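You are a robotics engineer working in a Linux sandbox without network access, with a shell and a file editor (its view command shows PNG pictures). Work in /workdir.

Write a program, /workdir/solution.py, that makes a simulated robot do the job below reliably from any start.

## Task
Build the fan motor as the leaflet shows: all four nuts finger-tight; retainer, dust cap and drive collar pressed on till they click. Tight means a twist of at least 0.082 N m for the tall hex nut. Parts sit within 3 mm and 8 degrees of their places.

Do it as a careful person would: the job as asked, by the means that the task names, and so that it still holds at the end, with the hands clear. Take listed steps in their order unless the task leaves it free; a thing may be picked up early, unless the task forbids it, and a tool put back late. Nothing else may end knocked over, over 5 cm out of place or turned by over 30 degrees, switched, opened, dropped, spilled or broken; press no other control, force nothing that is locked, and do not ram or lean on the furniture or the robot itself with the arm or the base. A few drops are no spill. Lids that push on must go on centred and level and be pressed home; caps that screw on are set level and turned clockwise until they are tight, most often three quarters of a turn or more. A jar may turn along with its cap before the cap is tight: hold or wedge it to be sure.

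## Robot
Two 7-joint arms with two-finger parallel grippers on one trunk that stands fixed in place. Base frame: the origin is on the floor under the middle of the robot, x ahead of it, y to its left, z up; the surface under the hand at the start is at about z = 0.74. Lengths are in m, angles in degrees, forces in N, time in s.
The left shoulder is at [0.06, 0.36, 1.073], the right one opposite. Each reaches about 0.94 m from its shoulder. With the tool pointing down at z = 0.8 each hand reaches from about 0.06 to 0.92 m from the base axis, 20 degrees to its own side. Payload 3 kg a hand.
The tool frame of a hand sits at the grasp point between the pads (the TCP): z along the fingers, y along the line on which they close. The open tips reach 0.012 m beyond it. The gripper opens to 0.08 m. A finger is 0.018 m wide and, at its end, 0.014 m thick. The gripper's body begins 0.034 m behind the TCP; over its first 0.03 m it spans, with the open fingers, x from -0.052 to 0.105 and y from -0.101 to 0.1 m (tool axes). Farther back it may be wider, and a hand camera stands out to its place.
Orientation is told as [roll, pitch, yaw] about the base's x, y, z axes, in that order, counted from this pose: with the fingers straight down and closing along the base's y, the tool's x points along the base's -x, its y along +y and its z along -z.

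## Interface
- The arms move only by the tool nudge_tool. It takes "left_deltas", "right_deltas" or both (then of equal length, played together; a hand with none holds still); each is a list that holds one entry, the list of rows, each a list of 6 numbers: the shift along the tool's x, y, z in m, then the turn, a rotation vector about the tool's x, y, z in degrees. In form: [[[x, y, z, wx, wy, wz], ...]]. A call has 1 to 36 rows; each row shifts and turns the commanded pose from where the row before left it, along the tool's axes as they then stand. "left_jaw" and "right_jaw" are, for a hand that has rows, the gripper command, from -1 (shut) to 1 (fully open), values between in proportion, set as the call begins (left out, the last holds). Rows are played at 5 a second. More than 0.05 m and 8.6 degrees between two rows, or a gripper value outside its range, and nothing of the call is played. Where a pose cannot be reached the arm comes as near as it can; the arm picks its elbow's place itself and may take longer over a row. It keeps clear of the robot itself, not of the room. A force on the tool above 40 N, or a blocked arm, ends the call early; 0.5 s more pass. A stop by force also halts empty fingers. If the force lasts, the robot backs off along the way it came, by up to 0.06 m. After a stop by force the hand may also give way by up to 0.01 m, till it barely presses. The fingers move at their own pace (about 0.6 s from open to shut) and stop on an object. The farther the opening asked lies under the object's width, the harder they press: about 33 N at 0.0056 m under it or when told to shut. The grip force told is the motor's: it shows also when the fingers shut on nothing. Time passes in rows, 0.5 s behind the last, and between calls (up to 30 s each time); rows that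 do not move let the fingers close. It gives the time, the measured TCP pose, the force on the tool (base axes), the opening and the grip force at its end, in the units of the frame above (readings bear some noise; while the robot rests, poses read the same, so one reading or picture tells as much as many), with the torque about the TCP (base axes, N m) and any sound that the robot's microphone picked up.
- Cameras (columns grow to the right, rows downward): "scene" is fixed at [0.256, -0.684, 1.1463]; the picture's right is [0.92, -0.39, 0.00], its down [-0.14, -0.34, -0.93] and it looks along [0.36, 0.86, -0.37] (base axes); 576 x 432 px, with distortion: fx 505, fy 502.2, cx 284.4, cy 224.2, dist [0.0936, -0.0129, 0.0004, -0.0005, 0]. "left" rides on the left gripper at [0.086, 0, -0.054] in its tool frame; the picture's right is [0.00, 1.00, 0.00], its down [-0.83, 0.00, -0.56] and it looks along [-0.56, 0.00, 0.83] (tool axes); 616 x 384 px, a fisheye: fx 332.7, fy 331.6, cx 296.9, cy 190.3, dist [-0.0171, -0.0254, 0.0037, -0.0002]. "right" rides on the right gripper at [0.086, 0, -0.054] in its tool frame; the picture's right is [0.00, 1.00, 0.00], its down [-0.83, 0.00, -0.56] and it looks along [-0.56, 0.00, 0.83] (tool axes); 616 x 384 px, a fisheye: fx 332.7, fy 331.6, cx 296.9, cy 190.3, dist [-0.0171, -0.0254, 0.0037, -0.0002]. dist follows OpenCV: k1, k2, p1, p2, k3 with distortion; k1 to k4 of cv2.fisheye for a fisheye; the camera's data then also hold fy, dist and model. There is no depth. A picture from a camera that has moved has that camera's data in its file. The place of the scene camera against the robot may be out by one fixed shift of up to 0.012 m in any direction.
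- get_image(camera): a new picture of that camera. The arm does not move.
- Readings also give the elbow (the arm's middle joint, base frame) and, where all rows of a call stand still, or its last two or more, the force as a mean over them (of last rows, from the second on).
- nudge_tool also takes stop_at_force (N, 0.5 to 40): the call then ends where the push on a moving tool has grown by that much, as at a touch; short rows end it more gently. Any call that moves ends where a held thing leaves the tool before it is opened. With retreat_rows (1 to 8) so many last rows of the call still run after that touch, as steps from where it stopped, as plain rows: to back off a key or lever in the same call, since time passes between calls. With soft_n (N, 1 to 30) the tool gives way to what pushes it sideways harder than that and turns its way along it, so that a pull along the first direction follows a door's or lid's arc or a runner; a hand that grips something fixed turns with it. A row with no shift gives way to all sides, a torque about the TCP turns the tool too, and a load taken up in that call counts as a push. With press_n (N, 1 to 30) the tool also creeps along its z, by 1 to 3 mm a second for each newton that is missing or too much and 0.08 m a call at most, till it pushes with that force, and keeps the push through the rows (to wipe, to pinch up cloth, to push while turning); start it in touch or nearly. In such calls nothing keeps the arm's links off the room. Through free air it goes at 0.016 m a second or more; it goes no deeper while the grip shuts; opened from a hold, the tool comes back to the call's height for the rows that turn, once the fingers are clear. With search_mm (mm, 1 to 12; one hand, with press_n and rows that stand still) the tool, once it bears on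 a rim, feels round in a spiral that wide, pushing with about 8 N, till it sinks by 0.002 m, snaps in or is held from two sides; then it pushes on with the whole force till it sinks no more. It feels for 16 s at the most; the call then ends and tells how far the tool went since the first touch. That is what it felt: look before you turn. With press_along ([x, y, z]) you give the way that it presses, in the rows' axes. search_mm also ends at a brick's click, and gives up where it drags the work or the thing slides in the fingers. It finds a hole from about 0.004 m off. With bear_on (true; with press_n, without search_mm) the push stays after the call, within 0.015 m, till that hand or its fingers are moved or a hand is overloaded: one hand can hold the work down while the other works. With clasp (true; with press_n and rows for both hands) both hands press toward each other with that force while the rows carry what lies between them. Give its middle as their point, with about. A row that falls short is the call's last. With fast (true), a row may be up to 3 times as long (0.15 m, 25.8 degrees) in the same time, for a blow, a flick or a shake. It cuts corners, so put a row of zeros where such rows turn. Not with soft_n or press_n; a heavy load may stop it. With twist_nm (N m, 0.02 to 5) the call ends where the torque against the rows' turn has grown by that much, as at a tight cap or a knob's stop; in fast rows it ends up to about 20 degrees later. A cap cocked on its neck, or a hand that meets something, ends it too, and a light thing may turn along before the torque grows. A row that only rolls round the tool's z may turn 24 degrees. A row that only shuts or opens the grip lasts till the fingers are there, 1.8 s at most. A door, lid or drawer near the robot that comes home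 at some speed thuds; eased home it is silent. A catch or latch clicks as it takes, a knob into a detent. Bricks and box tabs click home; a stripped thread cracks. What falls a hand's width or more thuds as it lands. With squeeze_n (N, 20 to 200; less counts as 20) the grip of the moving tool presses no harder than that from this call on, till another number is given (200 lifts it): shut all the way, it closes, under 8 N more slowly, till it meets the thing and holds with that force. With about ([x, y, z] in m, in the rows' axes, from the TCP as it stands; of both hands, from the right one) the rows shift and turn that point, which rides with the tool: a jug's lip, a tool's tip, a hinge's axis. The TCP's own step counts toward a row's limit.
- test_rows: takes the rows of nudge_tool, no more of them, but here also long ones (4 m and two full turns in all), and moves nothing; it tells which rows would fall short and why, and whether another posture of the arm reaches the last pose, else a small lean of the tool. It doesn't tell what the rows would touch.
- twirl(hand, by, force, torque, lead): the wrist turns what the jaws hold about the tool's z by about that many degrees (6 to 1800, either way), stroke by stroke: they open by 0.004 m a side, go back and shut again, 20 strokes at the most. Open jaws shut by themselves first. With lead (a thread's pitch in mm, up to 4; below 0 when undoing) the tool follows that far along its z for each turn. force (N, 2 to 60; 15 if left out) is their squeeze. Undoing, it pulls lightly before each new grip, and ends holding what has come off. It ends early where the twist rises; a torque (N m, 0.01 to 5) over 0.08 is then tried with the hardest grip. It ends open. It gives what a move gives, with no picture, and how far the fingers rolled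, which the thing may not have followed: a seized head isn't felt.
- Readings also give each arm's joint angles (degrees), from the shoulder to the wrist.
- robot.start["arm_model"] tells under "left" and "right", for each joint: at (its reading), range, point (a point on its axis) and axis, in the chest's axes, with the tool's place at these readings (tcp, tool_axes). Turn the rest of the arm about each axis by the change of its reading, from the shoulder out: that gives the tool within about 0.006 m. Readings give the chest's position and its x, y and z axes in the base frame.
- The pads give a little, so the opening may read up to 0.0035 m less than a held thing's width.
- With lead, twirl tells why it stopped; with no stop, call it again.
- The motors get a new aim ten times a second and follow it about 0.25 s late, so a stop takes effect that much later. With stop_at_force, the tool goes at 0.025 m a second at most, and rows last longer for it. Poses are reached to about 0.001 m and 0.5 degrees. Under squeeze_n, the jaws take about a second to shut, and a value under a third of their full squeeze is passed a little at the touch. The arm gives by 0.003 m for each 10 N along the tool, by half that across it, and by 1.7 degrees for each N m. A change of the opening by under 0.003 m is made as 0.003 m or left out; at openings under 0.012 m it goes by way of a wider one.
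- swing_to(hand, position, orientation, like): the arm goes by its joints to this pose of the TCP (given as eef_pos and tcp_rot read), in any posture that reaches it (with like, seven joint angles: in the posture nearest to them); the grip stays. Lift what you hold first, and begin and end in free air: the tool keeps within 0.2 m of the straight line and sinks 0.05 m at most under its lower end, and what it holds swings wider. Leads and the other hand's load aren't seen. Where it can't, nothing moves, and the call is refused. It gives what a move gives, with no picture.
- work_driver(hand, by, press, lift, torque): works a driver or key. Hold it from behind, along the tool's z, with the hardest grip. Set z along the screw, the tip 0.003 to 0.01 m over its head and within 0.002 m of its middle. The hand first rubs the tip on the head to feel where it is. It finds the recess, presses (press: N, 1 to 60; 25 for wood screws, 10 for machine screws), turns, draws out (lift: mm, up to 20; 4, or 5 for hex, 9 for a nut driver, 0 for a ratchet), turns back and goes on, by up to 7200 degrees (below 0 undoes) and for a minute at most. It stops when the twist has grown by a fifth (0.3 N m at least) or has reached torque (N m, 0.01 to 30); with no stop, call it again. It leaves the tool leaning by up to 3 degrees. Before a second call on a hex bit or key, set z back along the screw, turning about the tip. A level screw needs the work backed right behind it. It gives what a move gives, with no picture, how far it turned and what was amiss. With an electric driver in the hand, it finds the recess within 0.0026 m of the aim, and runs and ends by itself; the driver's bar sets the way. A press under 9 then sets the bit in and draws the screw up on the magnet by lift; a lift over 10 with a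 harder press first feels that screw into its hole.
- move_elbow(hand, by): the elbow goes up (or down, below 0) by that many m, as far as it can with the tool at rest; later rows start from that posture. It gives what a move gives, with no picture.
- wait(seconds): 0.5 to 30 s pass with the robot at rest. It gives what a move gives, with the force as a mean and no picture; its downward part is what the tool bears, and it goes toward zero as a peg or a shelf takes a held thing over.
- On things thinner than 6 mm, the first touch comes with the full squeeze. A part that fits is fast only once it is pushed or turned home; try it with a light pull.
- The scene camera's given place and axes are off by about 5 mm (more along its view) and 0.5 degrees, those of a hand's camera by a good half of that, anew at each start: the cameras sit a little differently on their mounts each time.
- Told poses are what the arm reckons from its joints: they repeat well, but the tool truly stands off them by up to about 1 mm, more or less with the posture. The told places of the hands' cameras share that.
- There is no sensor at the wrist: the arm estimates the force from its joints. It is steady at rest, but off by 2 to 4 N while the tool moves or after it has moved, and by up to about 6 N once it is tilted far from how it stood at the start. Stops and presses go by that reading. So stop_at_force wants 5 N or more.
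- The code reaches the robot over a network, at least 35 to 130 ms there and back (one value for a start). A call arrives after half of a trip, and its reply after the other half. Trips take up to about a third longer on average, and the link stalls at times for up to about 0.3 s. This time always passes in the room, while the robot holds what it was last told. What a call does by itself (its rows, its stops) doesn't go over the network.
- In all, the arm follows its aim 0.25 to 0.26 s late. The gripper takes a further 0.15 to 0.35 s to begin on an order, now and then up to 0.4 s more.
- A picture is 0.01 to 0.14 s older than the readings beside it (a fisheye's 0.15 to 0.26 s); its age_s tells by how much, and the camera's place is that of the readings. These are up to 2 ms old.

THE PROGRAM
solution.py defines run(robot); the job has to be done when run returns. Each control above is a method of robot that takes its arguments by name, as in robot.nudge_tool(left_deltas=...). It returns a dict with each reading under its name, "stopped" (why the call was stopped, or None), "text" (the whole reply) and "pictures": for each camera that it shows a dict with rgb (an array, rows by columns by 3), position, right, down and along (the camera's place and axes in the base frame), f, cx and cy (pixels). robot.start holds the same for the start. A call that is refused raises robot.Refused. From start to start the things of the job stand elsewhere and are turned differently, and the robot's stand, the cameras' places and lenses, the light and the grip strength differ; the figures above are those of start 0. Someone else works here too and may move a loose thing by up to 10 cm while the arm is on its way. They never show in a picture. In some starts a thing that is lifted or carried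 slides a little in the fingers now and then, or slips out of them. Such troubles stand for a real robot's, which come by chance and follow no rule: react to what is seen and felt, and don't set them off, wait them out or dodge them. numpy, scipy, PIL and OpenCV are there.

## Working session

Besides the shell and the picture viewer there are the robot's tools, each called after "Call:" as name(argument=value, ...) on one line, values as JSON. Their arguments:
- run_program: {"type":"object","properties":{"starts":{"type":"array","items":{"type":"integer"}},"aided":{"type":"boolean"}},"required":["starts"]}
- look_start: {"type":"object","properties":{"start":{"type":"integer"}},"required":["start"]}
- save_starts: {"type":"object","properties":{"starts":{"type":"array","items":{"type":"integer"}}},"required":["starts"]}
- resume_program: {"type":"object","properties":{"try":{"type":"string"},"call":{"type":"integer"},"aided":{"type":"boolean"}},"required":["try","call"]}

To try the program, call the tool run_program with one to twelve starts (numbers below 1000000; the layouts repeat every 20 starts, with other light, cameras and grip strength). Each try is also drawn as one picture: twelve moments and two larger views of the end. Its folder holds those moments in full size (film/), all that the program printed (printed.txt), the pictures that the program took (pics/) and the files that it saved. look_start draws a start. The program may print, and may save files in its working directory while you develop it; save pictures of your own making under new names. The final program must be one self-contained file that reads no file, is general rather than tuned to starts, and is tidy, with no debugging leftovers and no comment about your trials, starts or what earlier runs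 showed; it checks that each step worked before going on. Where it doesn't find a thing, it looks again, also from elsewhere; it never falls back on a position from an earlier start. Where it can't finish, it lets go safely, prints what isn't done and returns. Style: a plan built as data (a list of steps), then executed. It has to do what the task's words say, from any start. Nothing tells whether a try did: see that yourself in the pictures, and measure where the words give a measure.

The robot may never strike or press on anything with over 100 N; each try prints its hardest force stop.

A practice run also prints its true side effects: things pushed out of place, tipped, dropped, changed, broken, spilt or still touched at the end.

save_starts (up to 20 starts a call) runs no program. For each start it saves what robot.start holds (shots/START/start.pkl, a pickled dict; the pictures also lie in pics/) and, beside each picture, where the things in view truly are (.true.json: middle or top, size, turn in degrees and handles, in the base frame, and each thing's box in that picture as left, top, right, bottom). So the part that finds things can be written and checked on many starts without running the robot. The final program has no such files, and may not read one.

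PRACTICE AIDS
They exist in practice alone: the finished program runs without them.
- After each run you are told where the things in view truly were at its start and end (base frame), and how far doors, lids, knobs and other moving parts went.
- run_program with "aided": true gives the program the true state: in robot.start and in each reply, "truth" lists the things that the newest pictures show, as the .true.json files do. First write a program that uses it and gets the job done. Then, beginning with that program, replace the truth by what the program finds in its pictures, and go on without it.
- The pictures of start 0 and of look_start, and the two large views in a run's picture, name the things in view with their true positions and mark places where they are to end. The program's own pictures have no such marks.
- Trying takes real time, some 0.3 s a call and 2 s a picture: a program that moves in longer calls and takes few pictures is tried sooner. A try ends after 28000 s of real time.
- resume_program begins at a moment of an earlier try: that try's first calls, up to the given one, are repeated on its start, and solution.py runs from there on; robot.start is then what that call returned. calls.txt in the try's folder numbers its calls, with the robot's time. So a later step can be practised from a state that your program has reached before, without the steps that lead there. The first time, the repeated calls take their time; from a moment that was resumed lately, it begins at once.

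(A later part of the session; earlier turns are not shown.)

```bash
cd /workdir; awk '/^ #83[0-9] /{f=1} f{print} /^ #866 /{exit}' runs/028_start0/log.txt | cut -c1-150; echo ...;  awk '/^ #106[89] /{f=1} f{print} /^ #1088 /{exit}' runs/028_start0/log.txt | cut -c1-150
```

```text
 #830 r  [662.6, 124.3, 831.7] [-0.4, -0.5, 74.5] F [-0.7, -3.3, 16.4] Mz -0.01 o 11.5 33.0  
 #831 r  [662.6, 124.3, 831.6] [-0.4, -0.6, 67.3] F [0.2, -1.0, 14.7] Mz 0.05 o 11.5 33.5  
 #832 r  [662.6, 124.3, 831.5] [-0.2, -0.6, 60.1] F [-0.7, -2.6, 17.4] Mz 0.0 o 11.5 33.0  
 #833 r  [662.6, 124.3, 831.5] [-0.2, -0.6, 52.5] F [-0.3, -2.0, 16.8] Mz 0.07 o 11.5 33.6  
 #834 r  [662.7, 124.3, 831.4] [-0.1, -0.6, 44.9] F [0.5, -1.8, 16.8] Mz 0.05 o 11.5 33.0  
 #835 r  [662.7, 124.3, 831.3] [0.1, -0.5, 37.5] F [-0.1, -1.4, 15.5] Mz 0.09 o 11.5 33.2  
 #836 r  [662.7, 124.3, 831.3] [0.1, -0.5, 30.1] F [0.6, -2.1, 16.1] Mz 0.02 o 11.5 32.8  
 #837 r  [662.7, 124.3, 831.2] [0.2, -0.4, 22.8] F [1.4, -2.8, 15.3] Mz 0.08 o 11.5 33.1  
 #838 r  [662.7, 124.4, 831.1] [0.1, -0.3, 15.1] F [-0.5, -2.9, 16.0] Mz 0.14 o 11.5 31.9  
stroke 60 11.5 11.5 [-0.5 -2.9 16. ] 0.14 31.9 False
 #839 r  [662.7, 124.4, 831.1] [0.0, -0.1, 15.1] F [1.2, -1.5, 1.4] Mz 0.14 o 11.5 32.4  
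 #840 r  [662.7, 124.3, 832.1] [0.0, -0.1, 15.1] F [1.3, -0.9, 0.2] Mz 0.09 o 21.3 0.0 {'right_jaw': -0.47} 
 #841 r  [662.5, 124.9, 831.9] [-0.2, 0.0, 75.0] F [2.5, -2.6, 0.2] Mz 0.19 o 21.3 0.2  
motor 0.63 [639.1  101.04 748.23] 0.29
find nut 0.58 [23.49 23.13 64.69] 75.0
   [ov02]
 #843 r  [662.6, 125.1, 831.4] [-0.2, 0.0, 75.0] F [1.1, -0.8, 1.8] Mz 0.17 o 21.3 0.0  
 #844 r  [662.1, 124.3, 831.7] [-0.2, 0.0, 75.0] F [2.1, -0.9, 1.8] Mz 0.12 o 21.3 0.0  
 #845 r  [663.3, 124.5, 831.8] [-0.2, 0.0, 75.0] F [1.5, -1.2, 1.4] Mz 0.01 o 21.3 0.1  
NUT -0.81 0.3 -12
 #846 r  [662.8, 124.6, 831.8] [-0.2, 0.0, 75.0] F [-0.9, -1.1, 1.8] Mz 0.02 o 11.5 33.2 {'right_jaw': -1.0} 
 #847 r  [662.8, 124.6, 831.8] [-0.2, 0.0, 75.0] F [-0.8, -1.8, 5.0] Mz 0.01 o 11.5 32.7  
 #848 r  [663.0, 124.6, 831.8] [-0.2, 0.0, 75.0] F [-2.3, -3.3, 9.8] Mz 0.0 o 11.5 33.4  
 #849 r  [663.7, 124.7, 831.8] [-0.2, -0.1, 75.0] F [-2.4, -4.7, 12.8] Mz 0.0 o 11.5 32.9  
 #850 r  [663.8, 124.7, 831.8] [-0.3, -0.3, 75.0] F [-2.5, -3.6, 15.5] Mz 0.01 o 11.5 32.8  
 #851 r  [663.2, 124.7, 831.7] [-0.4, -0.4, 75.0] F [-1.4, -1.7, 16.6] Mz 0.02 o 11.5 33.1  
 #852 r  [663.5, 124.8, 831.7] [-0.4, -0.4, 75.0] F [-2.0, -1.5, 18.2] Mz 0.0 o 11.5 32.9  
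 #853 r  [663.8, 124.8, 831.6] [-0.2, -0.5, 67.5] F [-2.0, -2.0, 17.1] Mz -0.01 o 11.5 33.3  
 #854 r  [663.9, 124.7, 831.4] [0.0, -0.5, 59.9] F [-1.5, -2.3, 16.5] Mz -0.01 o 11.5 32.9  
 #855 r  [663.8, 124.7, 831.3] [0.0, -0.5, 52.7] F [-2.4, -1.6, 15.8] Mz 0.06 o 11.5 32.8  
 #856 r  [664.0, 124.6, 831.3] [0.1, -0.5, 45.3] F [-2.2, -1.7, 15.1] Mz 0.08 o 11.5 32.6  
 #857 r  [664.1, 124.6, 831.2] [0.2, -0.4, 37.6] F [-2.6, -0.8, 16.5] Mz -0.12 o 11.5 32.7  
 #858 r  [663.8, 124.6, 831.1] [0.2, -0.5, 30.1] F [-1.7, -2.1, 16.4] Mz -0.05 o 11.5 32.9  
 #859 r  [663.8, 124.6, 831.1] [0.2, -0.4, 22.9] F [-1.5, -2.0, 16.8] Mz -0.05 o 11.5 33.1  
 #860 r  [663.8, 124.6, 831.0] [0.2, -0.4, 15.4] F [-0.1, -0.5, 16.2] Mz -0.05 o 11.5 33.0  
stroke 60 11.5 11.5 [-0.1 -0.5 16.2] -0.05 33.0 False
 #861 r  [663.8, 124.6, 831.0] [0.0, -0.1, 15.5] F [4.3, -0.4, 1.5] Mz -0.04 o 11.5 33.0  
 #862 r  [663.4, 124.9, 831.6] [0.0, 0.0, 15.5] F [1.7, -1.8, -0.2] Mz -0.05 o 21.3 0.2 {'right_jaw': -0.47} 
 #863 r  [663.2, 125.4, 831.2] [-0.2, 0.1, 75.0] F [0.7, -2.7, -0.2] Mz 0.04 o 21.3 0.0  
motor 0.75 [640.5  101.24 748.23] -0.3
find nut 0.99 [22.92 23.37 67.57] 75.1
   [ov02]
 #865 r  [663.6, 125.2, 832.0] [-0.2, 0.1, 75.0] F [1.7, -1.1, 1.0] Mz 0.08 o 21.3 0.0  
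 #866 r  [664.5, 124.9, 831.7] [-0.2, 0.1, 75.0] F [1.6, -1.8, 1.7] Mz -0.01 o 21.3 0.0  
...
 #1068 r  [662.9, 126.9, 829.9] [0.0, 0.0, 75.8] F [0.3, 0.4, 0.5] Mz -0.03 o 21.3 0.0  
motor 0.65 [640.03 102.99 748.24] 0.86
find nut 0.95 [23.52 23.35 65.23] 78.4
   [ov02]
 #1070 r  [663.3, 127.7, 829.6] [0.0, 0.0, 78.3] F [2.1, -2.7, 0.7] Mz 0.04 o 21.3 0.1  
 #1071 r  [663.1, 126.5, 830.3] [0.0, 0.0, 78.3] F [3.7, -2.6, 1.5] Mz 0.04 o 21.3 0.1  
NUT -0.27 -2.5 -7
 #1072 r  [663.2, 126.5, 830.3] [0.0, 0.0, 78.3] F [4.5, -2.8, 1.3] Mz 0.05 o 11.5 32.8 {'right_jaw': -1.0} 
 #1073 r  [663.3, 126.5, 830.2] [0.0, 0.0, 78.3] F [1.8, -4.7, 6.8] Mz 0.04 o 11.5 33.5  
 #1074 r  [663.4, 126.5, 830.2] [0.0, -0.1, 78.3] F [0.4, -6.0, 10.0] Mz 0.03 o 11.5 33.1  
 #1075 r  [663.3, 126.5, 830.2] [-0.1, -0.2, 78.2] F [3.0, -4.2, 11.8] Mz 0.03 o 11.5 32.9  
 #1076 r  [663.3, 126.5, 830.2] [-0.2, -0.3, 78.2] F [1.5, -5.8, 15.1] Mz 0.03 o 11.5 32.8  
 #1077 r  [663.3, 126.5, 830.2] [-0.3, -0.4, 78.2] F [2.3, -4.0, 15.8] Mz 0.04 o 11.5 33.0  
 #1078 r  [663.3, 126.5, 830.2] [-0.3, -0.5, 78.2] F [3.4, -4.8, 16.9] Mz 0.04 o 11.5 33.4  
 #1079 r  [663.3, 126.6, 829.8] [-0.3, -0.5, 71.6] F [2.5, -3.7, 15.6] Mz 0.09 o 11.5 33.2  
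 #1080 r  [663.6, 126.6, 829.7] [-0.2, -0.6, 64.8] F [1.9, -2.3, 14.1] Mz 0.17 o 11.5 32.9  
 #1081 r  [663.6, 126.5, 829.6] [0.0, -0.6, 58.0] F [1.7, -2.8, 15.4] Mz 0.41 o 11.5 33.0  
 #1082 r  [663.6, 126.6, 829.4] [0.0, -0.6, 51.1] F [2.9, -2.6, 14.4] Mz 0.32 o 11.5 33.0  
 #1083 r  [663.5, 126.7, 828.7] [-0.1, -0.6, 44.2] F [2.5, -2.2, 14.3] Mz 0.4 o 11.9 33.1  
 #1084 r  [663.4, 126.5, 827.9] [0.0, -0.6, 37.1] F [4.3, -2.3, 15.2] Mz 0.37 o 12.6 33.1  
stroke 63 11.5 12.6 [ 4.3 -2.3 15.2] 0.37 33.1 True
 #1085 r  [663.2, 127.1, 829.3] [-0.1, 0.1, 36.9] F [0.2, -1.9, 0.4] Mz 0.27 o 12.6 33.0  
 #1086 r  [663.1, 127.2, 829.4] [-0.1, 0.1, 36.9] F [1.3, -1.0, 0.5] Mz 0.08 o 21.3 0.0 {'right_jaw': -0.47} 
 #1087 r  [663.2, 127.1, 881.6] [-0.1, 0.1, 36.9] F [0.6, -1.3, -0.6] Mz 0.05 o 21.3 0.1  
motor 0.72 [641.21 104.46 748.23] -0.87
find nut 0.91 [23.28 23.04 64.97] 49.7
   [ov02]
STEP nut 1088 642.2 1654.2
CK 13 1087
CHOICE nut [ 533.29 -189.95  754.24] 0 right [8. 0.] True 0.0
 #1090 r  [663.4, 127.1, 884.0] [-0.1, 0.0, 36.9] F [2.4, -1.3, -1.8] Mz 0.03 o 21.3 0.0  
 #1091 r  [533.3, -188.8, 884.5] [0.2, -0.2, 7.7] F [1.6, 0.1, 1.5] Mz 0.05 o 28.3 0.1 {'right_jaw': -0.3} 
 #1092 r  [533.1, -188.5, 816.8] [0.1, 0.0, 7.7] F [2.1, -3.0, 1.7] Mz 0.09 o 28.3 0.1  
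 #1093 r  [533.6, -190.0, 819.7] [0.1, 0.0, 7.7] F [0.9, -1.4, -0.2] Mz 0.07 o 28.3 0.0  
hover 0.82 [-0.13  0.85 -0.  ] [0.   0.   3.24]
   [ov02]
 #1095 r  [533.7, -190.0, 815.4] [0.1, 0.0, 10.7] F [0.7, -1.1, 1.8] Mz 0.13 o 28.3 0.2  
 #1096 r  [533.8, -189.1, 765.1] [0.1, 0.0, 10.6] F [1.6, -0.4, 1.9] Mz 0.08 o 28.3 0.0 {'stop_at_force': 9} 
 #1097 r  [533.9, -189.1, 765.3] [0.1, 0.0, 10.6] F [0.7, -0.3, 1.6] Mz 0.06 o 28.3 0.0  
 #1098 r  [532.7, -189.0, 764.8] [0.1, 0.0, 11.1] F [1.3, -1.1, 1.9] Mz -0.05 o 28.3 0.2  
down 0.87 [-0.22  1.01 -0.  ] [-0.38 -0.04 16.56]
 #1100 r  [532.7, -189.1, 764.8] [0.1, 0.0, 11.1] F [1.3, -1.1, 1.9] Mz -0.06 o 11.5 33.0 {'right_jaw': -1.0} 
 #1101 r  [532.8, -189.3, 804.9] [0.1, 0.0, 11.1] F [2.6, -0.8, -0.1] Mz -0.02 o 11.5 33.6  
load nut 0.98 slid 0.18 swung -0.3 [-0.58  0.08 16.57] opening 11.5 True
   [ov02]
 #1103 r  [533.0, -189.4, 891.6] [0.1, 0.0, 11.1] F [3.2, -1.2, -1.7] Mz 0.06 o 11.5 32.7  
 #1104 r  [618.2, 79.9, 892.1] [-0.3, 0.0, 73.9] F [1.9, -3.9, 0.6] Mz 0.05 o 11.5 33.1  
 #1105 r  [618.5, 80.7, 887.8] [-0.2, -0.1, 73.8] F [1.2, -0.6, 1.0] Mz 0.08 o 11.5 33.2  
motor 0.68 [641.55 104.85 748.24] -0.72
load nut 1.0 slid 0.04 swung 0.6 [-0.46  0.09 16.57] opening 11.5 True
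   [ov02]
 #1107 r  [618.6, 80.6, 882.8] [-0.2, -0.1, 74.3] F [2.1, -0.9, 2.3] Mz 0.02 o 11.5 33.4  
 #1108 r  [618.7, 81.5, 883.1] [-0.2, -0.1, 74.3] F [1.0, -1.5, 0.2] Mz 0.02 o 11.5 33.1  
 #1109 r  [619.0, 81.0, 844.7] [-0.2, -0.1, 74.3] F [1.0, -0.8, 1.3] Mz 0.09 o 11.5 33.2 {'stop_at_force': 9} 
motor 0.77 [641.41 105.02 748.23] -0.88
load nut 0.85 slid 0.07 swung 0.2 [-0.36  0.09 16.57] opening 11.5 True
   [ov02]
 #1111 r  [618.8, 80.9, 842.0] [-0.2, -0.1, 74.3] F [1.1, -1.7, 1.6] Mz 0.08 o 11.5 33.2  
 #1112 r  [617.9, 82.2, 841.5] [-0.2, -0.1, 73.8] F [1.5, -0.2, 1.8] Mz 0.07 o 11.5 33.0  
 #1113 r  [617.5, 81.7, 841.9] [-0.2, -0.1, 74.3] F [1.4, -1.8, 1.1] Mz 0.11 o 11.5 33.1  
 #1114 r  [617.1, 81.6, 835.4] [-0.1, 0.0, 74.3] F [0.3, -3.1, 0.8] Mz 0.13 o 11.5 32.9  
peck 75.6 [0 0] [-0.72 -0.23 -5.01] [ 0.3 -3.1  0.8]
 #1115 r  [617.1, 81.6, 835.4] [-0.2, 0.0, 74.3] F [0.8, -2.1, 1.7] Mz 0.13 o 11.5 33.4 {'stop_at_force': 6} ["stopped in row 6 (right hand): the forc
lowered [-0.69 -0.24  5.09] [ 0.8 -2.1  1.7] stopped in row 6 (right hand): the force on the tool changed by as much as was asked; the commanded pose 
 #1116 r  [617.1, 81.6, 835.4] [-0.2, 0.0, 74.3] F [1.2, -2.0, 2.0] Mz 0.13 o 11.5 33.1  
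 #1117 r  [617.2, 81.6, 835.5] [-0.2, 0.0, 74.3] F [1.4, -1.9, 2.1] Mz 0.12 o 19.2 0.2 {'right_jaw': -0.52} 
 #1118 r  [617.1, 81.6, 835.5] [-0.2, 0.0, 74.3] F [1.4, -1.9, 2.1] Mz 0.11 o 19.2 0.0 {'right_jaw': -0.47} 
 #1119 r  [618.6, 81.9, 833.2] [-0.2, 0.0, 74.3] F [2.3, -1.7, 1.2] Mz 0.07 o 19.2 0.1  
motor 0.71 [641.08 104.47 748.23] -1.18
find nut 0.49 [-23.16 -23.24  67.39] 72.1
   [ov03]
find nut 0.98 [-23.22 -23.21  70.28] 73.1
   [ov03]
 #1121 r  [618.4, 81.1, 833.2] [-0.2, 0.0, 73.3] F [1.5, -0.7, 0.7] Mz 0.04 o 19.2 0.1  
 #1122 r  [617.1, 82.1, 833.1] [-0.1, 0.0, 72.8] F [1.8, -1.0, 0.7] Mz 0.05 o 19.2 0.1  
 #1123 r  [618.1, 81.9, 832.8] [-0.1, 0.0, 73.3] F [0.7, -1.3, -0.3] Mz 0.06 o 19.2 0.1  
NUT 4.78 1.0 10
 #1124 r  [618.0, 82.0, 833.0] [-0.1, 0.0, 73.3] F [0.3, -1.2, -0.1] Mz 0.06 o 11.5 33.5 {'right_jaw': -1.0} 
 #1125 r  [618.0, 82.0, 833.0] [-0.1, 0.0, 73.3] F [0.4, -1.6, 2.2] Mz 0.06 o 11.5 33.1  
 #1126 r  [618.0, 82.0, 832.9] [-0.1, 0.0, 73.3] F [-0.2, -2.3, 4.0] Mz 0.06 o 11.5 32.6  
 #1127 r  [618.0, 82.0, 832.9] [-0.1, 0.0, 73.3] F [-0.9, -2.9, 5.9] Mz 0.07 o 11.5 32.9  
 #1128 r  [618.0, 82.0, 832.9] [-0.1, 0.0, 65.9] F [-1.6, -0.4, 8.0] Mz 0.14 o 11.5 33.5  
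 #1129 r  [618.0, 82.1, 832.9] [-0.1, 0.0, 58.6] F [-2.4, -3.1, 7.2] Mz 0.02 o 11.5 33.0  
 #1130 r  [618.0, 82.1, 832.9] [-0.1, -0.1, 51.2] F [-1.5, -2.9, 6.3] Mz 0.04 o 11.5 33.0  
 #1131 r  [617.9, 82.1, 832.9] [-0.1, -0.1, 43.6] F [-1.3, -3.0, 6.6] Mz 0.04 o 11.5 33.1  
 #1132 r  [617.9, 82.1, 832.9] [-0.1, -0.1, 36.5] F [-0.2, -2.0, 6.3] Mz 0.05 o 11.5 32.9  
 #1133 r  [617.9, 82.2, 832.8] [-0.1, -0.1, 28.9] F [-1.0, -2.3, 7.5] Mz -0.03 o 11.5 33.0  
 #1134 r  [617.9, 82.2, 832.8] [-0.1, -0.1, 21.7] F [-0.9, -1.7, 6.1] Mz 0.04 o 11.5 33.0  
 #1135 r  [617.9, 82.2, 832.8] [0.0, -0.2, 14.2] F [1.9, -0.8, 5.7] Mz 0.06 o 11.5 33.4  
stroke 59 11.5 11.5 [ 1.9 -0.8  5.7] 0.06 33.4 False
 #1136 r  [617.9, 82.2, 832.8] [-0.1, -0.1, 14.2] F [2.1, -1.7, 1.1] Mz 0.06 o 11.5 33.4  
 #1137 r  [617.9, 82.3, 832.8] [-0.1, -0.1, 14.2] F [2.2, -2.0, 0.8] Mz 0.06 o 21.3 0.0 {'right_jaw': -0.47} 
 #1138 r  [618.6, 81.3, 833.6] [0.1, 0.2, 73.8] F [0.6, -2.4, 1.1] Mz 0.12 o 21.3 0.0  
motor 0.71 [641.55 104.77 748.24] -0.88
find nut 0.53 [-23.35 -23.3   67.55] 75.3
   [ov03]
 #1140 r  [619.0, 81.4, 833.4] [0.1, 0.2, 75.2] F [1.7, -0.8, 2.0] Mz 0.1 o 21.3 0.0  
 #1141 r  [617.8, 81.8, 833.0] [0.1, 0.2, 75.2] F [1.3, -0.9, 1.7] Mz 0.1 o 21.3 0.1  
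NUT 2.05 -1.5 9
 #1142 r  [618.9, 81.9, 833.3] [0.1, 0.2, 73.7] F [1.4, -1.5, 2.1] Mz -0.03 o 21.3 0.0  
 #1143 r  [619.0, 81.5, 832.8] [0.0, 0.0, 13.8] F [-0.5, -1.2, -0.2] Mz 0.01 o 11.5 33.3 {'right_jaw': -1.0} 
 #1144 r  [618.4, 81.8, 833.7] [-0.3, 0.2, 74.0] F [2.2, -1.3, -0.8] Mz 0.13 o 21.3 0.0 {'right_jaw': -0.47} 
 #1145 r  [618.9, 81.5, 833.4] [0.2, 0.1, 13.7] F [0.4, -1.0, 0.3] Mz 0.06 o 11.5 32.9 {'right_jaw': -1.0} 
 #1146 r  [619.5, 80.8, 833.2] [0.0, -0.2, 74.1] F [1.2, -1.3, 1.4] Mz 0.15 o 21.3 0.0 {'right_jaw': -0.47} 
 #1147 r  [619.0, 81.2, 832.4] [0.1, 0.0, 13.8] F [2.3, 0.1, 2.3] Mz 0.0 o 11.5 33.4 {'right_jaw': -1.0} 
 #1148 r  [618.8, 81.6, 833.9] [-0.1, 0.2, 74.0] F [0.6, -1.5, 1.6] Mz 0.15 o 21.3 0.0 {'right_jaw': -0.47} 
 #1149 r  [619.3, 81.5, 834.0] [0.0, 0.2, 13.6] F [1.6, -0.7, 4.4] Mz 0.03 o 11.5 32.9 {'right_jaw': -1.0} 
 #1150 r  [619.2, 81.1, 832.6] [-0.1, -0.1, 74.3] F [0.4, -1.4, 1.8] Mz 0.08 o 21.3 0.0 {'right_jaw': -0.47} 
 #1151 r  [618.5, 81.4, 832.6] [0.0, -0.1, 13.7] F [1.7, -0.8, 0.2] Mz 0.07 o 11.5 33.5 {'right_jaw': -1.0} 
 #1152 r  [618.5, 81.6, 832.6] [-0.2, 0.0, 74.3] F [2.4, -1.3, 0.2] Mz -0.02 o 21.3 0.1 {'right_jaw': -0.47} 
 #1153 r  [618.5, 81.4, 833.5] [0.2, -0.1, 13.7] F [0.6, -2.5, 1.0] Mz 0.0 o 11.5 33.4 {'right_jaw': -1.0} 
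 #1154 r  [618.4, 81.6, 833.0] [0.0, 0.1, 74.0] F [1.6, -0.9, 0.6] Mz 0.01 o 21.3 0.0 {'right_jaw': -0.47} 
 #1155 r  [618.6, 81.4, 833.1] [0.1, 0.1, 13.9] F [1.4, -1.7, 0.1] Mz -0.02 o 11.5 32.8 {'right_jaw': -1.0} 
 #1156 r  [619.2, 81.2, 833.0] [-0.1, 0.2, 74.0] F [1.6, -0.2, 1.8] Mz 0.05 o 21.3 0.0 {'right_jaw': -0.47} 
 #1157 r  [618.4, 81.6, 832.6] [0.0, -0.2, 13.9] F [1.4, -1.1, 1.9] Mz -0.1 o 11.5 32.8 {'right_jaw': -1.0} 
 #1158 r  [619.0, 81.4, 833.5] [-0.2, -0.1, 74.0] F [2.3, -0.2, 0.4] Mz 0.12 o 21.3 0.1 {'right_jaw': -0.47} 
 #1159 r  [618.6, 81.4, 833.2] [0.2, 0.0, 13.9] F [-0.3, -2.3, 0.4] Mz 0.03 o 11.5 32.9 {'right_jaw': -1.0} 
 #1160 r  [618.6, 82.2, 832.7] [0.0, 0.2, 74.0] F [1.2, -0.6, 1.0] Mz 0.0 o 21.3 0.0 {'right_jaw': -0.47} 
 #1161 r  [618.9, 81.8, 832.7] [0.0, 0.2, 74.1] F [2.2, -0.7, 1.1] Mz -0.02 o 21.3 0.1  
motor 0.7 [641.7  103.98 748.24] -0.63
find nut 0.57 [-23.27 -23.38  66.24] 73.4
   [ov03]
 #1163 r  [619.3, 80.4, 833.2] [0.0, 0.2, 73.6] F [2.3, 0.7, 0.6] Mz -0.03 o 21.3 0.0  
 #1164 r  [618.6, 81.0, 832.9] [0.0, 0.2, 73.1] F [2.0, -1.7, 2.1] Mz 0.05 o 21.3 0.1  
 #1165 r  [618.2, 81.1, 832.9] [0.0, 0.2, 73.1] F [1.9, -0.3, 0.0] Mz 0.03 o 21.3 0.0  
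NUT 0.74 0.7 0
 #1166 r  [618.2, 81.2, 833.2] [-0.1, -0.2, 73.5] F [1.5, -2.8, 3.0] Mz 0.08 o 11.5 33.1 {'right_jaw': -1.0} 
 #1167 r  [618.2, 81.2, 833.2] [-0.1, -0.2, 73.5] F [0.2, -3.6, 6.3] Mz 0.07 o 11.5 33.7  
 #1168 r  [618.2, 81.2, 833.2] [-0.1, -0.2, 73.5] F [-0.1, -3.0, 10.9] Mz 0.07 o 11.5 33.0  
 #1169 r  [618.2, 81.2, 833.2] [-0.2, -0.3, 73.4] F [0.3, -4.3, 14.3] Mz 0.06 o 11.5 33.0  
 #1170 r  [618.2, 81.2, 833.1] [-0.2, -0.3, 73.4] F [-0.5, -4.9, 16.0] Mz 0.07 o 11.5 33.1  
 #1171 r  [618.2, 81.2, 833.1] [-0.3, -0.5, 73.5] F [0.0, -3.7, 18.9] Mz 0.07 o 11.5 33.0  
 #1172 r  [618.2, 81.3, 833.0] [-0.2, -0.5, 66.1] F [0.4, -1.0, 14.7] Mz 0.12 o 11.5 33.0  
 #1173 r  [618.1, 81.3, 833.0] [-0.2, -0.5, 58.6] F [0.6, -2.1, 16.1] Mz 0.13 o 11.5 33.2  
 #1174 r  [618.1, 81.4, 832.9] [-0.2, -0.4, 51.4] F [1.2, -3.2, 14.6] Mz 0.13 o 11.5 32.9  
 #1175 r  [618.1, 81.4, 832.8] [-0.2, -0.4, 43.9] F [1.9, -2.8, 16.4] Mz 0.1 o 11.5 33.4  
 #1176 r  [617.9, 81.3, 832.8] [0.0, -0.7, 36.5] F [1.7, -0.9, 14.9] Mz 0.1 o 11.5 33.0  
 #1177 r  [617.9, 81.4, 832.7] [-0.1, -0.6, 29.0] F [0.9, -3.1, 15.0] Mz 0.04 o 11.5 32.8  
 #1178 r  [617.9, 81.4, 832.7] [-0.1, -0.5, 21.6] F [0.9, -2.8, 16.6] Mz 0.1 o 11.5 33.0  
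 #1179 r  [617.9, 81.5, 832.5] [0.2, -0.5, 14.1] F [0.5, -0.5, 15.0] Mz -0.06 o 11.5 33.2  
stroke 59 11.5 11.5 [ 0.5 -0.5 15. ] -0.06 33.2 False
 #1180 r  [617.9, 81.5, 832.6] [0.1, -0.2, 14.2] F [3.0, 2.6, 0.4] Mz -0.07 o 11.5 32.9  
 #1181 r  [617.6, 80.5, 832.6] [0.1, -0.2, 14.2] F [1.0, 0.4, 1.5] Mz -0.03 o 21.3 0.0 {'right_jaw': -0.47} 
 #1182 r  [618.5, 80.8, 833.3] [-0.2, -0.2, 74.2] F [0.6, -2.2, 0.9] Mz 0.11 o 21.3 0.1  
< truncated lines 190-1182 >
...-0.2, -0.2, 164.4] F [-0.4, -2.7, 7.0] Mz 0.13 o 11.5 32.7  
 #2012 r  [621.7, 126.6, 832.3] [-0.2, -0.2, 164.4] F [-1.9, -4.0, 10.4] Mz 0.16 o 11.5 33.1  
 #2013 r  [621.7, 126.5, 832.3] [-0.4, -0.1, 164.4] F [-1.1, -2.6, 13.2] Mz 0.16 o 11.5 32.8  
 #2014 r  [621.7, 126.6, 832.3] [-0.4, 0.0, 164.4] F [0.4, -3.0, 14.6] Mz 0.15 o 11.5 32.8  
 #2015 r  [621.6, 126.6, 832.2] [-0.3, 0.2, 164.4] F [1.6, -1.5, 15.5] Mz 0.14 o 11.5 32.7  
 #2016 r  [621.6, 126.6, 832.2] [-0.4, 0.2, 164.4] F [1.0, -2.1, 17.3] Mz 0.13 o 11.5 33.2  
 #2017 r  [621.6, 126.5, 832.0] [-0.6, 0.2, 157.2] F [2.1, -3.7, 17.4] Mz 0.12 o 11.5 32.4  
 #2018 r  [621.7, 126.6, 831.9] [-0.4, 0.0, 149.9] F [1.6, -1.0, 16.4] Mz 0.08 o 11.5 33.1  
 #2019 r  [621.7, 126.6, 831.8] [-0.2, 0.0, 142.8] F [0.7, -2.0, 17.9] Mz 0.09 o 11.5 32.9  
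 #2020 r  [621.9, 126.7, 831.7] [-0.5, 0.2, 135.7] F [0.7, -2.0, 16.9] Mz 0.03 o 11.5 33.0  
 #2021 r  [621.9, 126.7, 831.6] [-0.7, 0.0, 128.2] F [0.5, -1.8, 16.5] Mz 0.06 o 11.5 33.0  
 #2022 r  [621.9, 126.7, 831.5] [-0.6, 0.0, 121.1] F [1.4, -0.4, 15.9] Mz 0.01 o 11.5 32.8  
 #2023 r  [621.9, 126.7, 831.4] [-0.4, 0.0, 114.0] F [1.0, -0.8, 15.3] Mz 0.12 o 11.5 33.0  
 #2024 r  [621.9, 126.7, 831.3] [-0.5, -0.2, 106.5] F [0.8, -1.2, 14.6] Mz 0.17 o 11.5 32.8  
stroke 58 11.5 11.5 [ 0.8 -1.2 14.6] 0.17 32.8 False
 #2025 r  [622.0, 126.7, 831.4] [-0.2, -0.1, 106.5] F [1.2, -1.6, 0.7] Mz 0.17 o 11.5 32.8  
 #2026 r  [622.0, 126.7, 832.1] [-0.2, -0.1, 106.5] F [2.2, -1.2, 1.2] Mz 0.14 o 21.3 0.0 {'right_jaw': -0.47} 
 #2027 r  [623.1, 126.6, 832.4] [-0.1, 0.2, 166.6] F [1.4, -1.0, 1.2] Mz 0.16 o 21.3 0.1  
motor 0.62 [645.66 104.02 748.24] 1.86
find nut 0.58 [-23.09  23.46  64.77] -195.9
   [ov05]
 #2029 r  [623.2, 126.7, 832.1] [-0.1, 0.2, 164.4] F [2.3, -2.0, 0.2] Mz 0.17 o 21.3 0.1  
 #2030 r  [622.1, 127.1, 832.3] [-0.1, 0.2, 163.9] F [3.7, 0.6, 1.3] Mz 0.06 o 21.3 0.1  
 #2031 r  [621.7, 126.8, 831.8] [-0.1, 0.2, 163.9] F [3.5, -1.8, 0.6] Mz -0.01 o 21.3 0.1  
NUT -0.73 2.6 -11
 #2032 r  [621.6, 126.8, 831.8] [-0.1, 0.2, 163.9] F [3.1, -2.0, 0.7] Mz -0.01 o 11.5 33.2 {'right_jaw': -1.0} 
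 #2033 r  [621.6, 126.8, 831.8] [-0.1, 0.2, 163.9] F [2.0, -3.1, 4.5] Mz 0.0 o 11.5 33.0  
 #2034 r  [621.6, 126.8, 831.8] [-0.1, 0.2, 163.9] F [0.7, -4.3, 7.9] Mz 0.0 o 11.5 32.6  
 #2035 r  [621.7, 126.9, 831.6] [-0.3, 0.3, 163.9] F [0.7, -3.3, 12.4] Mz -0.01 o 11.5 33.1  
 #2036 r  [621.7, 126.9, 831.6] [-0.3, 0.3, 163.9] F [-0.1, -4.2, 14.1] Mz 0.0 o 11.5 33.7  
 #2037 r  [621.7, 126.9, 831.6] [-0.4, 0.4, 163.9] F [3.0, -2.2, 14.7] Mz 0.01 o 11.5 32.9  
 #2038 r  [621.7, 126.9, 831.5] [-0.5, 0.5, 163.9] F [2.2, -2.9, 16.4] Mz 0.0 o 11.5 33.1  
 #2039 r  [621.7, 126.9, 831.5] [-0.3, 0.1, 156.9] F [0.6, -2.4, 16.6] Mz 0.03 o 11.5 33.0  
 #2040 r  [621.7, 126.9, 831.3] [-0.6, 0.0, 149.7] F [1.7, -2.7, 16.6] Mz 0.0 o 11.5 32.9  
 #2041 r  [621.8, 127.0, 831.2] [-0.4, 0.0, 142.6] F [1.7, -2.8, 16.9] Mz 0.16 o 11.5 32.3  
 #2042 r  [621.8, 127.1, 831.2] [-0.3, 0.1, 135.5] F [-0.5, -1.7, 16.4] Mz 0.09 o 11.5 33.1  
 #2043 r  [621.7, 127.1, 831.1] [-0.5, -0.1, 128.4] F [0.9, -2.1, 15.4] Mz 0.04 o 11.5 33.1  
 #2044 r  [621.8, 127.1, 831.1] [-0.3, -0.1, 121.2] F [1.8, -2.9, 14.0] Mz 0.15 o 11.5 32.7  
 #2045 r  [621.8, 127.1, 831.0] [-0.3, -0.2, 113.8] F [1.8, -2.2, 14.3] Mz 0.05 o 11.5 32.9  
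 #2046 r  [621.9, 127.1, 830.9] [-0.5, -0.3, 106.7] F [1.8, -1.3, 14.9] Mz 0.11 o 11.5 33.2  
stroke 57 11.5 11.5 [ 1.8 -1.3 14.9] 0.11 33.2 False
 #2047 r  [621.4, 126.9, 830.9] [-0.2, -0.1, 106.8] F [3.3, 1.1, 0.6] Mz 0.1 o 11.5 32.6  
 #2048 r  [622.4, 126.6, 832.0] [-0.2, -0.1, 106.8] F [2.6, -1.8, 0.4] Mz 0.07 o 21.3 0.1 {'right_jaw': -0.47} 
 #2049 r  [623.0, 126.6, 832.0] [-0.1, 0.2, 166.7] F [0.1, -1.4, 0.6] Mz -0.04 o 21.3 0.2  
motor 0.67 [645.36 104.01 748.24] 2.13
find nut 0.6 [-23.1   23.32  64.76] -192.7
   [ov05]
 #2051 r  [622.5, 126.3, 831.8] [-0.1, 0.2, 167.2] F [1.6, -1.6, -0.3] Mz -0.04 o 21.3 0.0  
 #2052 r  [621.6, 126.2, 831.5] [-0.1, 0.2, 167.2] F [0.8, -1.5, 1.5] Mz 0.01 o 21.3 0.1  
NUT -0.74 -0.4 -11
 #2053 r  [621.6, 126.2, 831.5] [-0.1, 0.2, 167.2] F [0.8, -1.6, 1.5] Mz 0.02 o 11.5 33.3 {'right_jaw': -1.0} 
 #2054 r  [621.6, 126.2, 831.5] [-0.1, 0.2, 167.2] F [-0.4, -2.6, 5.5] Mz 0.02 o 11.5 32.7  
 #2055 r  [621.6, 126.2, 831.5] [-0.2, 0.3, 167.2] F [-0.1, -1.7, 9.9] Mz 0.01 o 11.5 32.8  
 #2056 r  [621.6, 126.2, 831.5] [-0.3, 0.3, 167.2] F [-1.4, -3.0, 13.3] Mz 0.0 o 11.5 33.0  
 #2057 r  [621.7, 126.2, 831.5] [-0.3, 0.4, 167.2] F [-2.2, -3.6, 15.1] Mz 0.0 o 11.5 32.6  
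 #2058 r  [621.7, 126.2, 831.5] [-0.3, 0.4, 167.2] F [-1.0, -4.3, 16.6] Mz 0.01 o 11.5 33.3  
 #2059 r  [621.7, 126.2, 831.4] [-0.3, 0.0, 160.8] F [0.3, -2.4, 15.2] Mz 0.01 o 11.5 33.0  
 #2060 r  [621.6, 126.2, 831.3] [-0.4, 0.3, 154.2] F [3.3, -1.5, 15.6] Mz -0.01 o 11.5 33.1  
 #2061 r  [621.6, 126.1, 831.2] [-0.5, 0.2, 147.3] F [1.8, -1.1, 16.0] Mz -0.04 o 11.5 33.3  
 #2062 r  [621.7, 126.1, 831.0] [-0.5, 0.1, 140.8] F [-0.3, -5.2, 16.5] Mz 0.08 o 11.5 32.6  
 #2063 r  [621.7, 126.4, 831.0] [-0.5, 0.0, 133.7] F [0.2, -4.3, 15.8] Mz 0.01 o 11.5 33.2  
 #2064 r  [621.7, 126.4, 830.8] [-0.3, -0.1, 127.2] F [-0.2, -4.7, 16.7] Mz 0.1 o 11.5 32.9  
 #2065 r  [621.7, 126.5, 830.7] [-0.2, 0.0, 120.2] F [-0.6, -5.5, 15.7] Mz 0.16 o 11.5 33.2  
 #2066 r  [621.6, 126.4, 830.6] [-0.4, -0.2, 113.7] F [0.3, -2.9, 14.5] Mz 0.2 o 11.5 33.0  
 #2067 r  [621.6, 126.5, 830.5] [-0.5, -0.1, 107.1] F [0.7, -3.8, 15.0] Mz 0.17 o 11.5 32.5  
stroke 60 11.5 11.5 [ 0.7 -3.8 15. ] 0.17 32.5 False
 #2068 r  [621.5, 126.4, 830.5] [-0.3, -0.1, 107.1] F [2.4, -0.4, 2.0] Mz 0.19 o 11.5 33.4  
 #2069 r  [621.5, 126.4, 831.4] [-0.3, 0.0, 107.1] F [1.3, -0.4, 1.9] Mz 0.06 o 21.3 0.0 {'right_jaw': -0.47} 
 #2070 r  [622.7, 126.1, 831.2] [0.1, 0.0, 167.1] F [3.9, -2.1, 0.1] Mz 0.15 o 21.3 0.0  
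motor 0.66 [645.24 104.15 748.24] 2.18
find nut 0.96 [-23.31  23.44  67.34] -193.1
   [ov05]
 #2072 r  [622.5, 126.2, 831.4] [0.1, 0.0, 167.1] F [1.8, -2.4, 1.5] Mz 0.16 o 21.3 0.1  
 #2073 r  [621.4, 126.5, 831.3] [0.1, 0.0, 166.6] F [-0.3, -1.6, 1.3] Mz 0.14 o 21.3 0.1  
 #2074 r  [621.3, 126.7, 831.4] [0.1, 0.0, 167.1] F [2.9, -1.6, 1.2] Mz 0.1 o 21.3 0.0  
NUT 1.84 0.2 7
 #2075 r  [622.5, 126.5, 831.2] [0.1, 0.0, 167.1] F [2.7, -1.8, 1.3] Mz 0.1 o 21.3 0.0  
 #2076 r  [621.8, 125.7, 831.1] [0.1, -0.1, 106.8] F [-1.4, -5.0, 2.0] Mz 0.17 o 11.5 32.6 {'right_jaw': -1.0} 
 #2077 r  [621.9, 126.0, 831.1] [0.2, 0.1, 167.7] F [0.8, -1.1, 1.5] Mz 0.06 o 21.3 0.0 {'right_jaw': -0.47} 
 #2078 r  [621.9, 125.7, 831.1] [0.2, -0.1, 106.8] F [-1.7, -3.3, 2.3] Mz 0.07 o 11.5 33.7 {'right_jaw': -1.0} 
 #2079 r  [622.5, 126.6, 831.7] [0.2, 0.1, 167.4] F [3.2, -0.6, 0.7] Mz 0.01 o 21.3 0.1 {'right_jaw': -0.47} 
 #2080 r  [621.9, 125.9, 831.3] [0.2, -0.2, 107.1] F [-0.1, -4.4, 2.0] Mz 0.13 o 11.5 32.8 {'right_jaw': -1.0} 
 #2081 r  [622.4, 126.2, 831.0] [0.2, 0.1, 167.3] F [1.0, -1.6, -0.5] Mz 0.02 o 21.3 0.1 {'right_jaw': -0.47} 
 #2082 r  [621.5, 125.6, 830.8] [0.2, -0.2, 106.9] F [-0.4, -4.5, 3.8] Mz 0.02 o 11.5 33.2 {'right_jaw': -1.0} 
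 #2083 r  [622.9, 126.5, 831.8] [0.2, 0.1, 167.2] F [1.7, -2.7, 0.5] Mz -0.08 o 21.3 0.1 {'right_jaw': -0.47} 
 #2084 r  [622.0, 125.7, 831.6] [0.0, 0.0, 106.8] F [-1.1, -3.8, 1.6] Mz 0.0 o 11.5 33.5 {'right_jaw': -1.0} 
 #2085 r  [622.5, 126.2, 831.4] [0.0, -0.2, 167.6] F [2.9, -2.3, 0.0] Mz 0.09 o 21.3 0.1 {'right_jaw': -0.47} 
 #2086 r  [621.6, 125.1, 831.7] [0.1, -0.3, 107.0] F [0.9, -3.9, 1.3] Mz 0.02 o 11.5 32.5 {'right_jaw': -1.0} 
 #2087 r  [622.1, 126.7, 831.6] [0.1, 0.1, 167.4] F [2.4, -1.1, 1.5] Mz 0.19 o 21.3 0.0 {'right_jaw': -0.47} 
 #2088 r  [621.5, 125.7, 831.4] [0.1, 0.2, 107.0] F [-2.4, -4.0, 2.9] Mz -0.02 o 11.5 33.1 {'right_jaw': -1.0} 
 #2089 r  [621.7, 126.9, 831.7] [0.2, 0.0, 167.6] F [1.8, -0.6, 1.8] Mz 0.02 o 21.3 0.0 {'right_jaw': -0.47} 
 #2090 r  [622.7, 126.3, 831.6] [0.2, -0.1, 167.2] F [3.2, -0.2, 1.8] Mz 0.05 o 21.3 0.1  
motor 0.66 [644.64 104.21 748.24] 2.11
find nut 0.92 [-23.25  23.4   66.56] -193.8
   [ov05]
 #2092 r  [622.2, 126.4, 831.1] [0.2, -0.1, 166.3] F [2.2, -0.3, 1.3] Mz 0.06 o 21.3 0.1  
 #2093 r  [620.9, 126.6, 831.8] [0.2, -0.1, 166.3] F [1.6, -0.8, 0.8] Mz 0.11 o 21.3 0.0  
 #2094 r  [620.8, 126.8, 831.5] [0.2, -0.1, 166.3] F [1.2, -1.6, 2.4] Mz 0.12 o 21.3 0.1  
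NUT 1.06 0.9 1
 #2095 r  [620.8, 126.7, 831.5] [0.2, -0.1, 166.3] F [1.1, -1.8, 2.4] Mz 0.13 o 11.5 33.3 {'right_jaw': -1.0} 
 #2096 r  [620.8, 126.7, 831.5] [0.2, -0.1, 166.3] F [-0.2, -2.9, 6.2] Mz 0.12 o 11.5 32.5  
 #2097 r  [620.8, 126.7, 831.5] [-0.1, 0.1, 166.3] F [2.0, -2.3, 10.2] Mz 0.11 o 11.5 33.0  
 #2098 r  [620.8, 126.8, 831.5] [-0.2, 0.2, 166.3] F [-1.7, -3.8, 14.2] Mz 0.1 o 11.5 32.7  
 #2099 r  [620.8, 126.8, 831.5] [-0.2, 0.2, 166.3] F [-0.3, -4.5, 15.5] Mz 0.12 o 11.5 33.4  
 #2100 r  [620.8, 126.8, 831.4] [-0.3, 0.3, 166.3] F [0.9, -2.5, 16.3] Mz 0.11 o 11.5 33.2  
 #2101 r  [620.8, 126.8, 831.4] [-0.4, 0.3, 166.3] F [0.3, -3.1, 18.1] Mz 0.12 o 11.5 33.0  
 #2102 r  [620.8, 126.8, 831.3] [-0.3, 0.4, 158.9] F [0.5, -2.2, 17.1] Mz 0.08 o 11.5 32.5  
 #2103 r  [620.8, 126.7, 830.8] [-0.5, 0.2, 151.3] F [0.8, -2.8, 17.7] Mz 0.04 o 11.5 33.3  
 #2104 r  [620.8, 126.7, 830.7] [-0.3, 0.3, 144.0] F [0.0, -2.2, 18.9] Mz 0.05 o 11.5 33.4  
 #2105 r  [620.9, 126.7, 830.5] [-0.4, 0.0, 136.6] F [2.0, -3.1, 17.6] Mz -0.05 o 11.5 33.2  
 #2106 r  [620.9, 126.7, 830.4] [-0.7, 0.0, 129.1] F [2.0, -2.3, 15.9] Mz -0.01 o 11.5 33.1  
 #2107 r  [620.9, 126.8, 830.3] [-0.6, 0.0, 122.1] F [0.7, -3.3, 14.5] Mz 0.05 o 11.5 32.9  
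 #2108 r  [620.8, 126.9, 830.5] [-0.2, -0.2, 114.8] F [1.4, -2.0, 15.5] Mz 0.09 o 11.5 32.9  
 #2109 r  [620.8, 126.8, 830.4] [-0.4, -0.4, 107.3] F [1.2, -1.5, 16.1] Mz 0.15 o 11.5 33.1  
stroke 59 11.5 11.5 [ 1.2 -1.5 16.1] 0.15 33.1 False
 #2110 r  [620.3, 126.7, 830.4] [0.0, -0.3, 107.3] F [2.2, -0.8, 1.6] Mz 0.15 o 11.5 32.8  
 #2111 r  [619.6, 126.7, 831.0] [0.1, -0.3, 107.3] F [2.0, -1.7, 2.4] Mz 0.11 o 21.3 0.0 {'right_jaw': -0.47} 
 #2112 r  [621.6, 126.0, 831.2] [0.0, 0.2, 167.1] F [0.8, -2.3, 1.4] Mz 0.09 o 21.3 0.1  
motor 0.66 [644.34 104.15 748.24] 2.63
find nut 0.92 [-23.25  23.32  66.45] -193.1
   [ov05]
 #2114 r  [621.5, 126.2, 831.0] [0.0, 0.2, 167.0] F [0.8, -0.5, 2.0] Mz 0.07 o 21.3 0.0  
 #2115 r  [620.0, 125.9, 831.1] [0.0, 0.2, 167.0] F [2.8, -0.1, 1.7] Mz 0.13 o 21.3 0.0  
 #2116 r  [620.1, 126.1, 830.6] [0.0, 0.2, 167.1] F [3.1, -0.6, 1.9] Mz 0.1 o 21.3 0.1  
NUT 0.95 0.2 1
 #2117 r  [619.9, 126.2, 830.7] [0.0, 0.2, 167.1] F [2.9, -0.9, 1.3] Mz 0.1 o 11.5 32.6 {'right_jaw': -1.0} 
 #2118 r  [619.9, 126.2, 830.7] [0.0, 0.2, 167.1] F [2.2, -2.0, 5.2] Mz 0.1 o 11.5 32.5  
 #2119 r  [620.0, 126.2, 830.7] [0.0, 0.2, 167.0] F [0.8, -3.3, 8.8] Mz 0.09 o 11.5 33.2  
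 #2120 r  [620.0, 126.2, 830.7] [-0.1, 0.3, 167.1] F [0.8, -2.7, 13.1] Mz 0.1 o 11.5 32.8  
 #2121 r  [620.0, 126.3, 830.7] [-0.2, 0.4, 167.1] F [-0.1, -3.3, 14.8] Mz 0.08 o 11.5 32.8  
 #2122 r  [620.0, 126.2, 830.7] [-0.3, 0.5, 167.0] F [3.1, -1.2, 15.1] Mz 0.1 o 11.5 33.3  
 #2123 r  [620.0, 126.2, 830.7] [-0.3, 0.5, 167.0] F [2.5, -1.9, 17.0] Mz 0.1 o 11.5 33.0  
 #2124 r  [620.0, 126.3, 830.4] [-0.3, 0.3, 159.2] F [-0.1, -0.7, 17.8] Mz 0.08 o 11.5 33.1  
 #2125 r  [620.0, 126.3, 830.2] [-0.6, 0.3, 151.8] F [0.3, -2.7, 17.5] Mz 0.01 o 11.5 32.8  
 #2126 r  [620.0, 126.3, 830.1] [-0.4, 0.2, 144.5] F [-0.1, -0.9, 18.5] Mz 0.1 o 11.5 33.1  
 #2127 r  [620.0, 126.3, 829.9] [-0.6, 0.0, 136.9] F [1.0, -1.3, 17.1] Mz -0.1 o 11.5 33.0  
 #2128 r  [620.2, 126.2, 829.9] [-0.5, 0.1, 129.3] F [-0.2, -1.4, 14.1] Mz -0.13 o 11.5 33.1  
 #2129 r  [620.2, 126.2, 829.8] [-0.6, -0.2, 121.9] F [0.9, -0.6, 15.2] Mz -0.01 o 11.5 32.5  
 #2130 r  [620.2, 126.2, 829.7] [-0.4, -0.1, 114.3] F [1.6, -0.9, 14.3] Mz -0.03 o 11.5 33.5  
 #2131 r  [620.2, 126.2, 829.7] [-0.1, -0.2, 107.3] F [1.1, -1.0, 15.3] Mz 0.01 o 11.5 33.2  
stroke 60 11.5 11.5 [ 1.1 -1.  15.3] 0.01 33.2 False
 #2132 r  [620.2, 126.1, 829.7] [-0.1, -0.2, 106.8] F [2.8, -1.1, 1.4] Mz 0.03 o 11.5 32.8  
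 #2133 r  [620.0, 126.1, 830.7] [0.0, -0.2, 106.8] F [2.7, -1.2, 1.2] Mz 0.06 o 21.3 0.0 {'right_jaw': -0.47} 
 #2134 r  [621.3, 125.6, 830.8] [0.0, 0.1, 167.4] F [1.1, -1.5, 2.1] Mz 0.01 o 21.3 0.0  
motor 0.62 [644.12 103.92 748.24] 2.97
find nut 0.93 [-23.2   23.42  66.21] -193.7
   [ov05]
 #2136 r  [620.8, 125.6, 830.6] [0.0, 0.1, 166.4] F [3.1, -2.3, 1.9] Mz -0.1 o 21.3 0.0  
 #2137 r  [619.9, 126.1, 830.6] [0.0, 0.1, 166.4] F [3.0, -0.4, 0.8] Mz -0.06 o 21.3 0.0  
NUT 0.71 1.3 0
 #2138 r  [619.9, 126.1, 830.6] [0.0, 0.1, 166.4] F [3.1, -0.5, 0.8] Mz -0.05 o 11.5 33.1 {'right_jaw': -1.0} 
 #2139 r  [619.9, 126.1, 830.6] [0.0, 0.1, 166.4] F [1.9, -1.5, 4.6] Mz -0.06 o 11.5 33.5  
 #2140 r  [619.9, 126.1, 830.6] [-0.1, 0.2, 166.4] F [2.0, -0.8, 8.9] Mz -0.07 o 11.5 32.7  
 #2141 r  [619.9, 126.1, 830.6] [-0.1, 0.2, 166.4] F [0.5, -2.1, 12.5] Mz -0.06 o 11.5 32.9  
 #2142 r  [619.9, 126.1, 830.6] [-0.2, 0.3, 166.4] F [1.6, -2.7, 13.8] Mz -0.07 o 11.5 33.0  
 #2143 r  [619.9, 126.1, 830.6] [-0.3, 0.4, 166.4] F [2.9, -0.8, 14.6] Mz -0.07 o 11.5 33.1  
 #2144 r  [619.9, 126.1, 830.6] [-0.3, 0.4, 166.4] F [2.1, -1.5, 16.5] Mz -0.07 o 11.5 33.2  
 #2145 r  [620.0, 126.2, 830.5] [-0.2, 0.4, 159.0] F [0.2, -2.6, 16.5] Mz 0.01 o 11.5 33.1  
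 #2146 r  [620.0, 126.1, 830.3] [-0.5, 0.3, 151.5] F [2.1, -2.0, 18.5] Mz -0.07 o 11.5 33.5  
 #2147 r  [620.0, 126.2, 830.2] [-0.3, 0.2, 144.4] F [0.2, -2.3, 18.5] Mz -0.01 o 11.5 32.9  
 #2148 r  [620.1, 126.3, 830.0] [-0.5, 0.1, 136.8] F [0.2, -2.9, 17.3] Mz 0.0 o 11.5 33.1  
 #2149 r  [620.1, 126.4, 829.9] [-0.4, 0.1, 129.4] F [0.4, -2.0, 16.9] Mz -0.1 o 11.5 33.3  
 #2150 r  [620.1, 126.4, 829.7] [-0.5, 0.0, 122.2] F [-0.1, -1.9, 15.9] Mz -0.2 o 11.5 33.2  
 #2151 r  [620.1, 126.4, 829.6] [-0.3, 0.1, 115.3] F [-0.8, -1.4, 15.4] Mz -0.07 o 11.5 33.6  
 #2152 r  [620.1, 126.3, 829.5] [-0.4, -0.2, 107.8] F [1.4, -1.9, 14.9] Mz -0.05 o 11.5 32.8  
stroke 59 11.5 11.5 [ 1.4 -1.9 14.9] -0.05 32.8 False
 #2153 r  [620.0, 126.2, 829.6] [0.0, -0.1, 107.8] F [1.9, -1.5, 1.3] Mz -0.06 o 11.5 32.9  
 #2154 r  [620.1, 126.2, 830.5] [0.0, -0.1, 107.8] F [0.8, -0.3, 2.0] Mz 0.05 o 21.3 0.1 {'right_jaw': -0.47} 
 #2155 r  [620.9, 125.4, 830.2] [0.3, -0.1, -11.9] F [0.8, -1.2, 1.0] Mz 0.09 o 21.3 0.1  
motor 0.18 [644.75 104.79 748.24] 2.83
motor 0.24 [644.12  92.48 748.24] 3.06
   [ov05]
 #2157 l  [399.8, 469.7, 1003.7] [0.2, 0.2, 0.1] F [-1.2, 0.8, -0.6] Mz -0.1 o 18.5 0.0  
 #2158 l  [399.8, 469.7, 1003.7] [0.2, 0.2, 0.1] F [-1.2, 0.9, -0.5] Mz -0.09 o 18.5 0.0  
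 #2159 r  [620.4, 124.8, 884.6] [0.3, -0.1, -11.9] F [1.4, -2.0, 0.9] Mz -0.01 o 21.3 0.1  
 #2160 r  [402.1, -471.4, 998.9] [0.2, -0.1, 0.1] F [2.2, 0.1, -0.3] Mz 0.03 o 21.3 0.1  
 #2161 r  [402.1, -471.3, 999.0] [0.0, -0.1, 0.0] F [2.2, 0.8, 0.0] Mz 0.01 o 21.3 0.0  
 #2162 r  [399.8, -470.1, 1003.0] [0.0, -0.1, 0.0] F [0.9, -0.9, 0.0] Mz -0.03 o 21.3 0.0  
```

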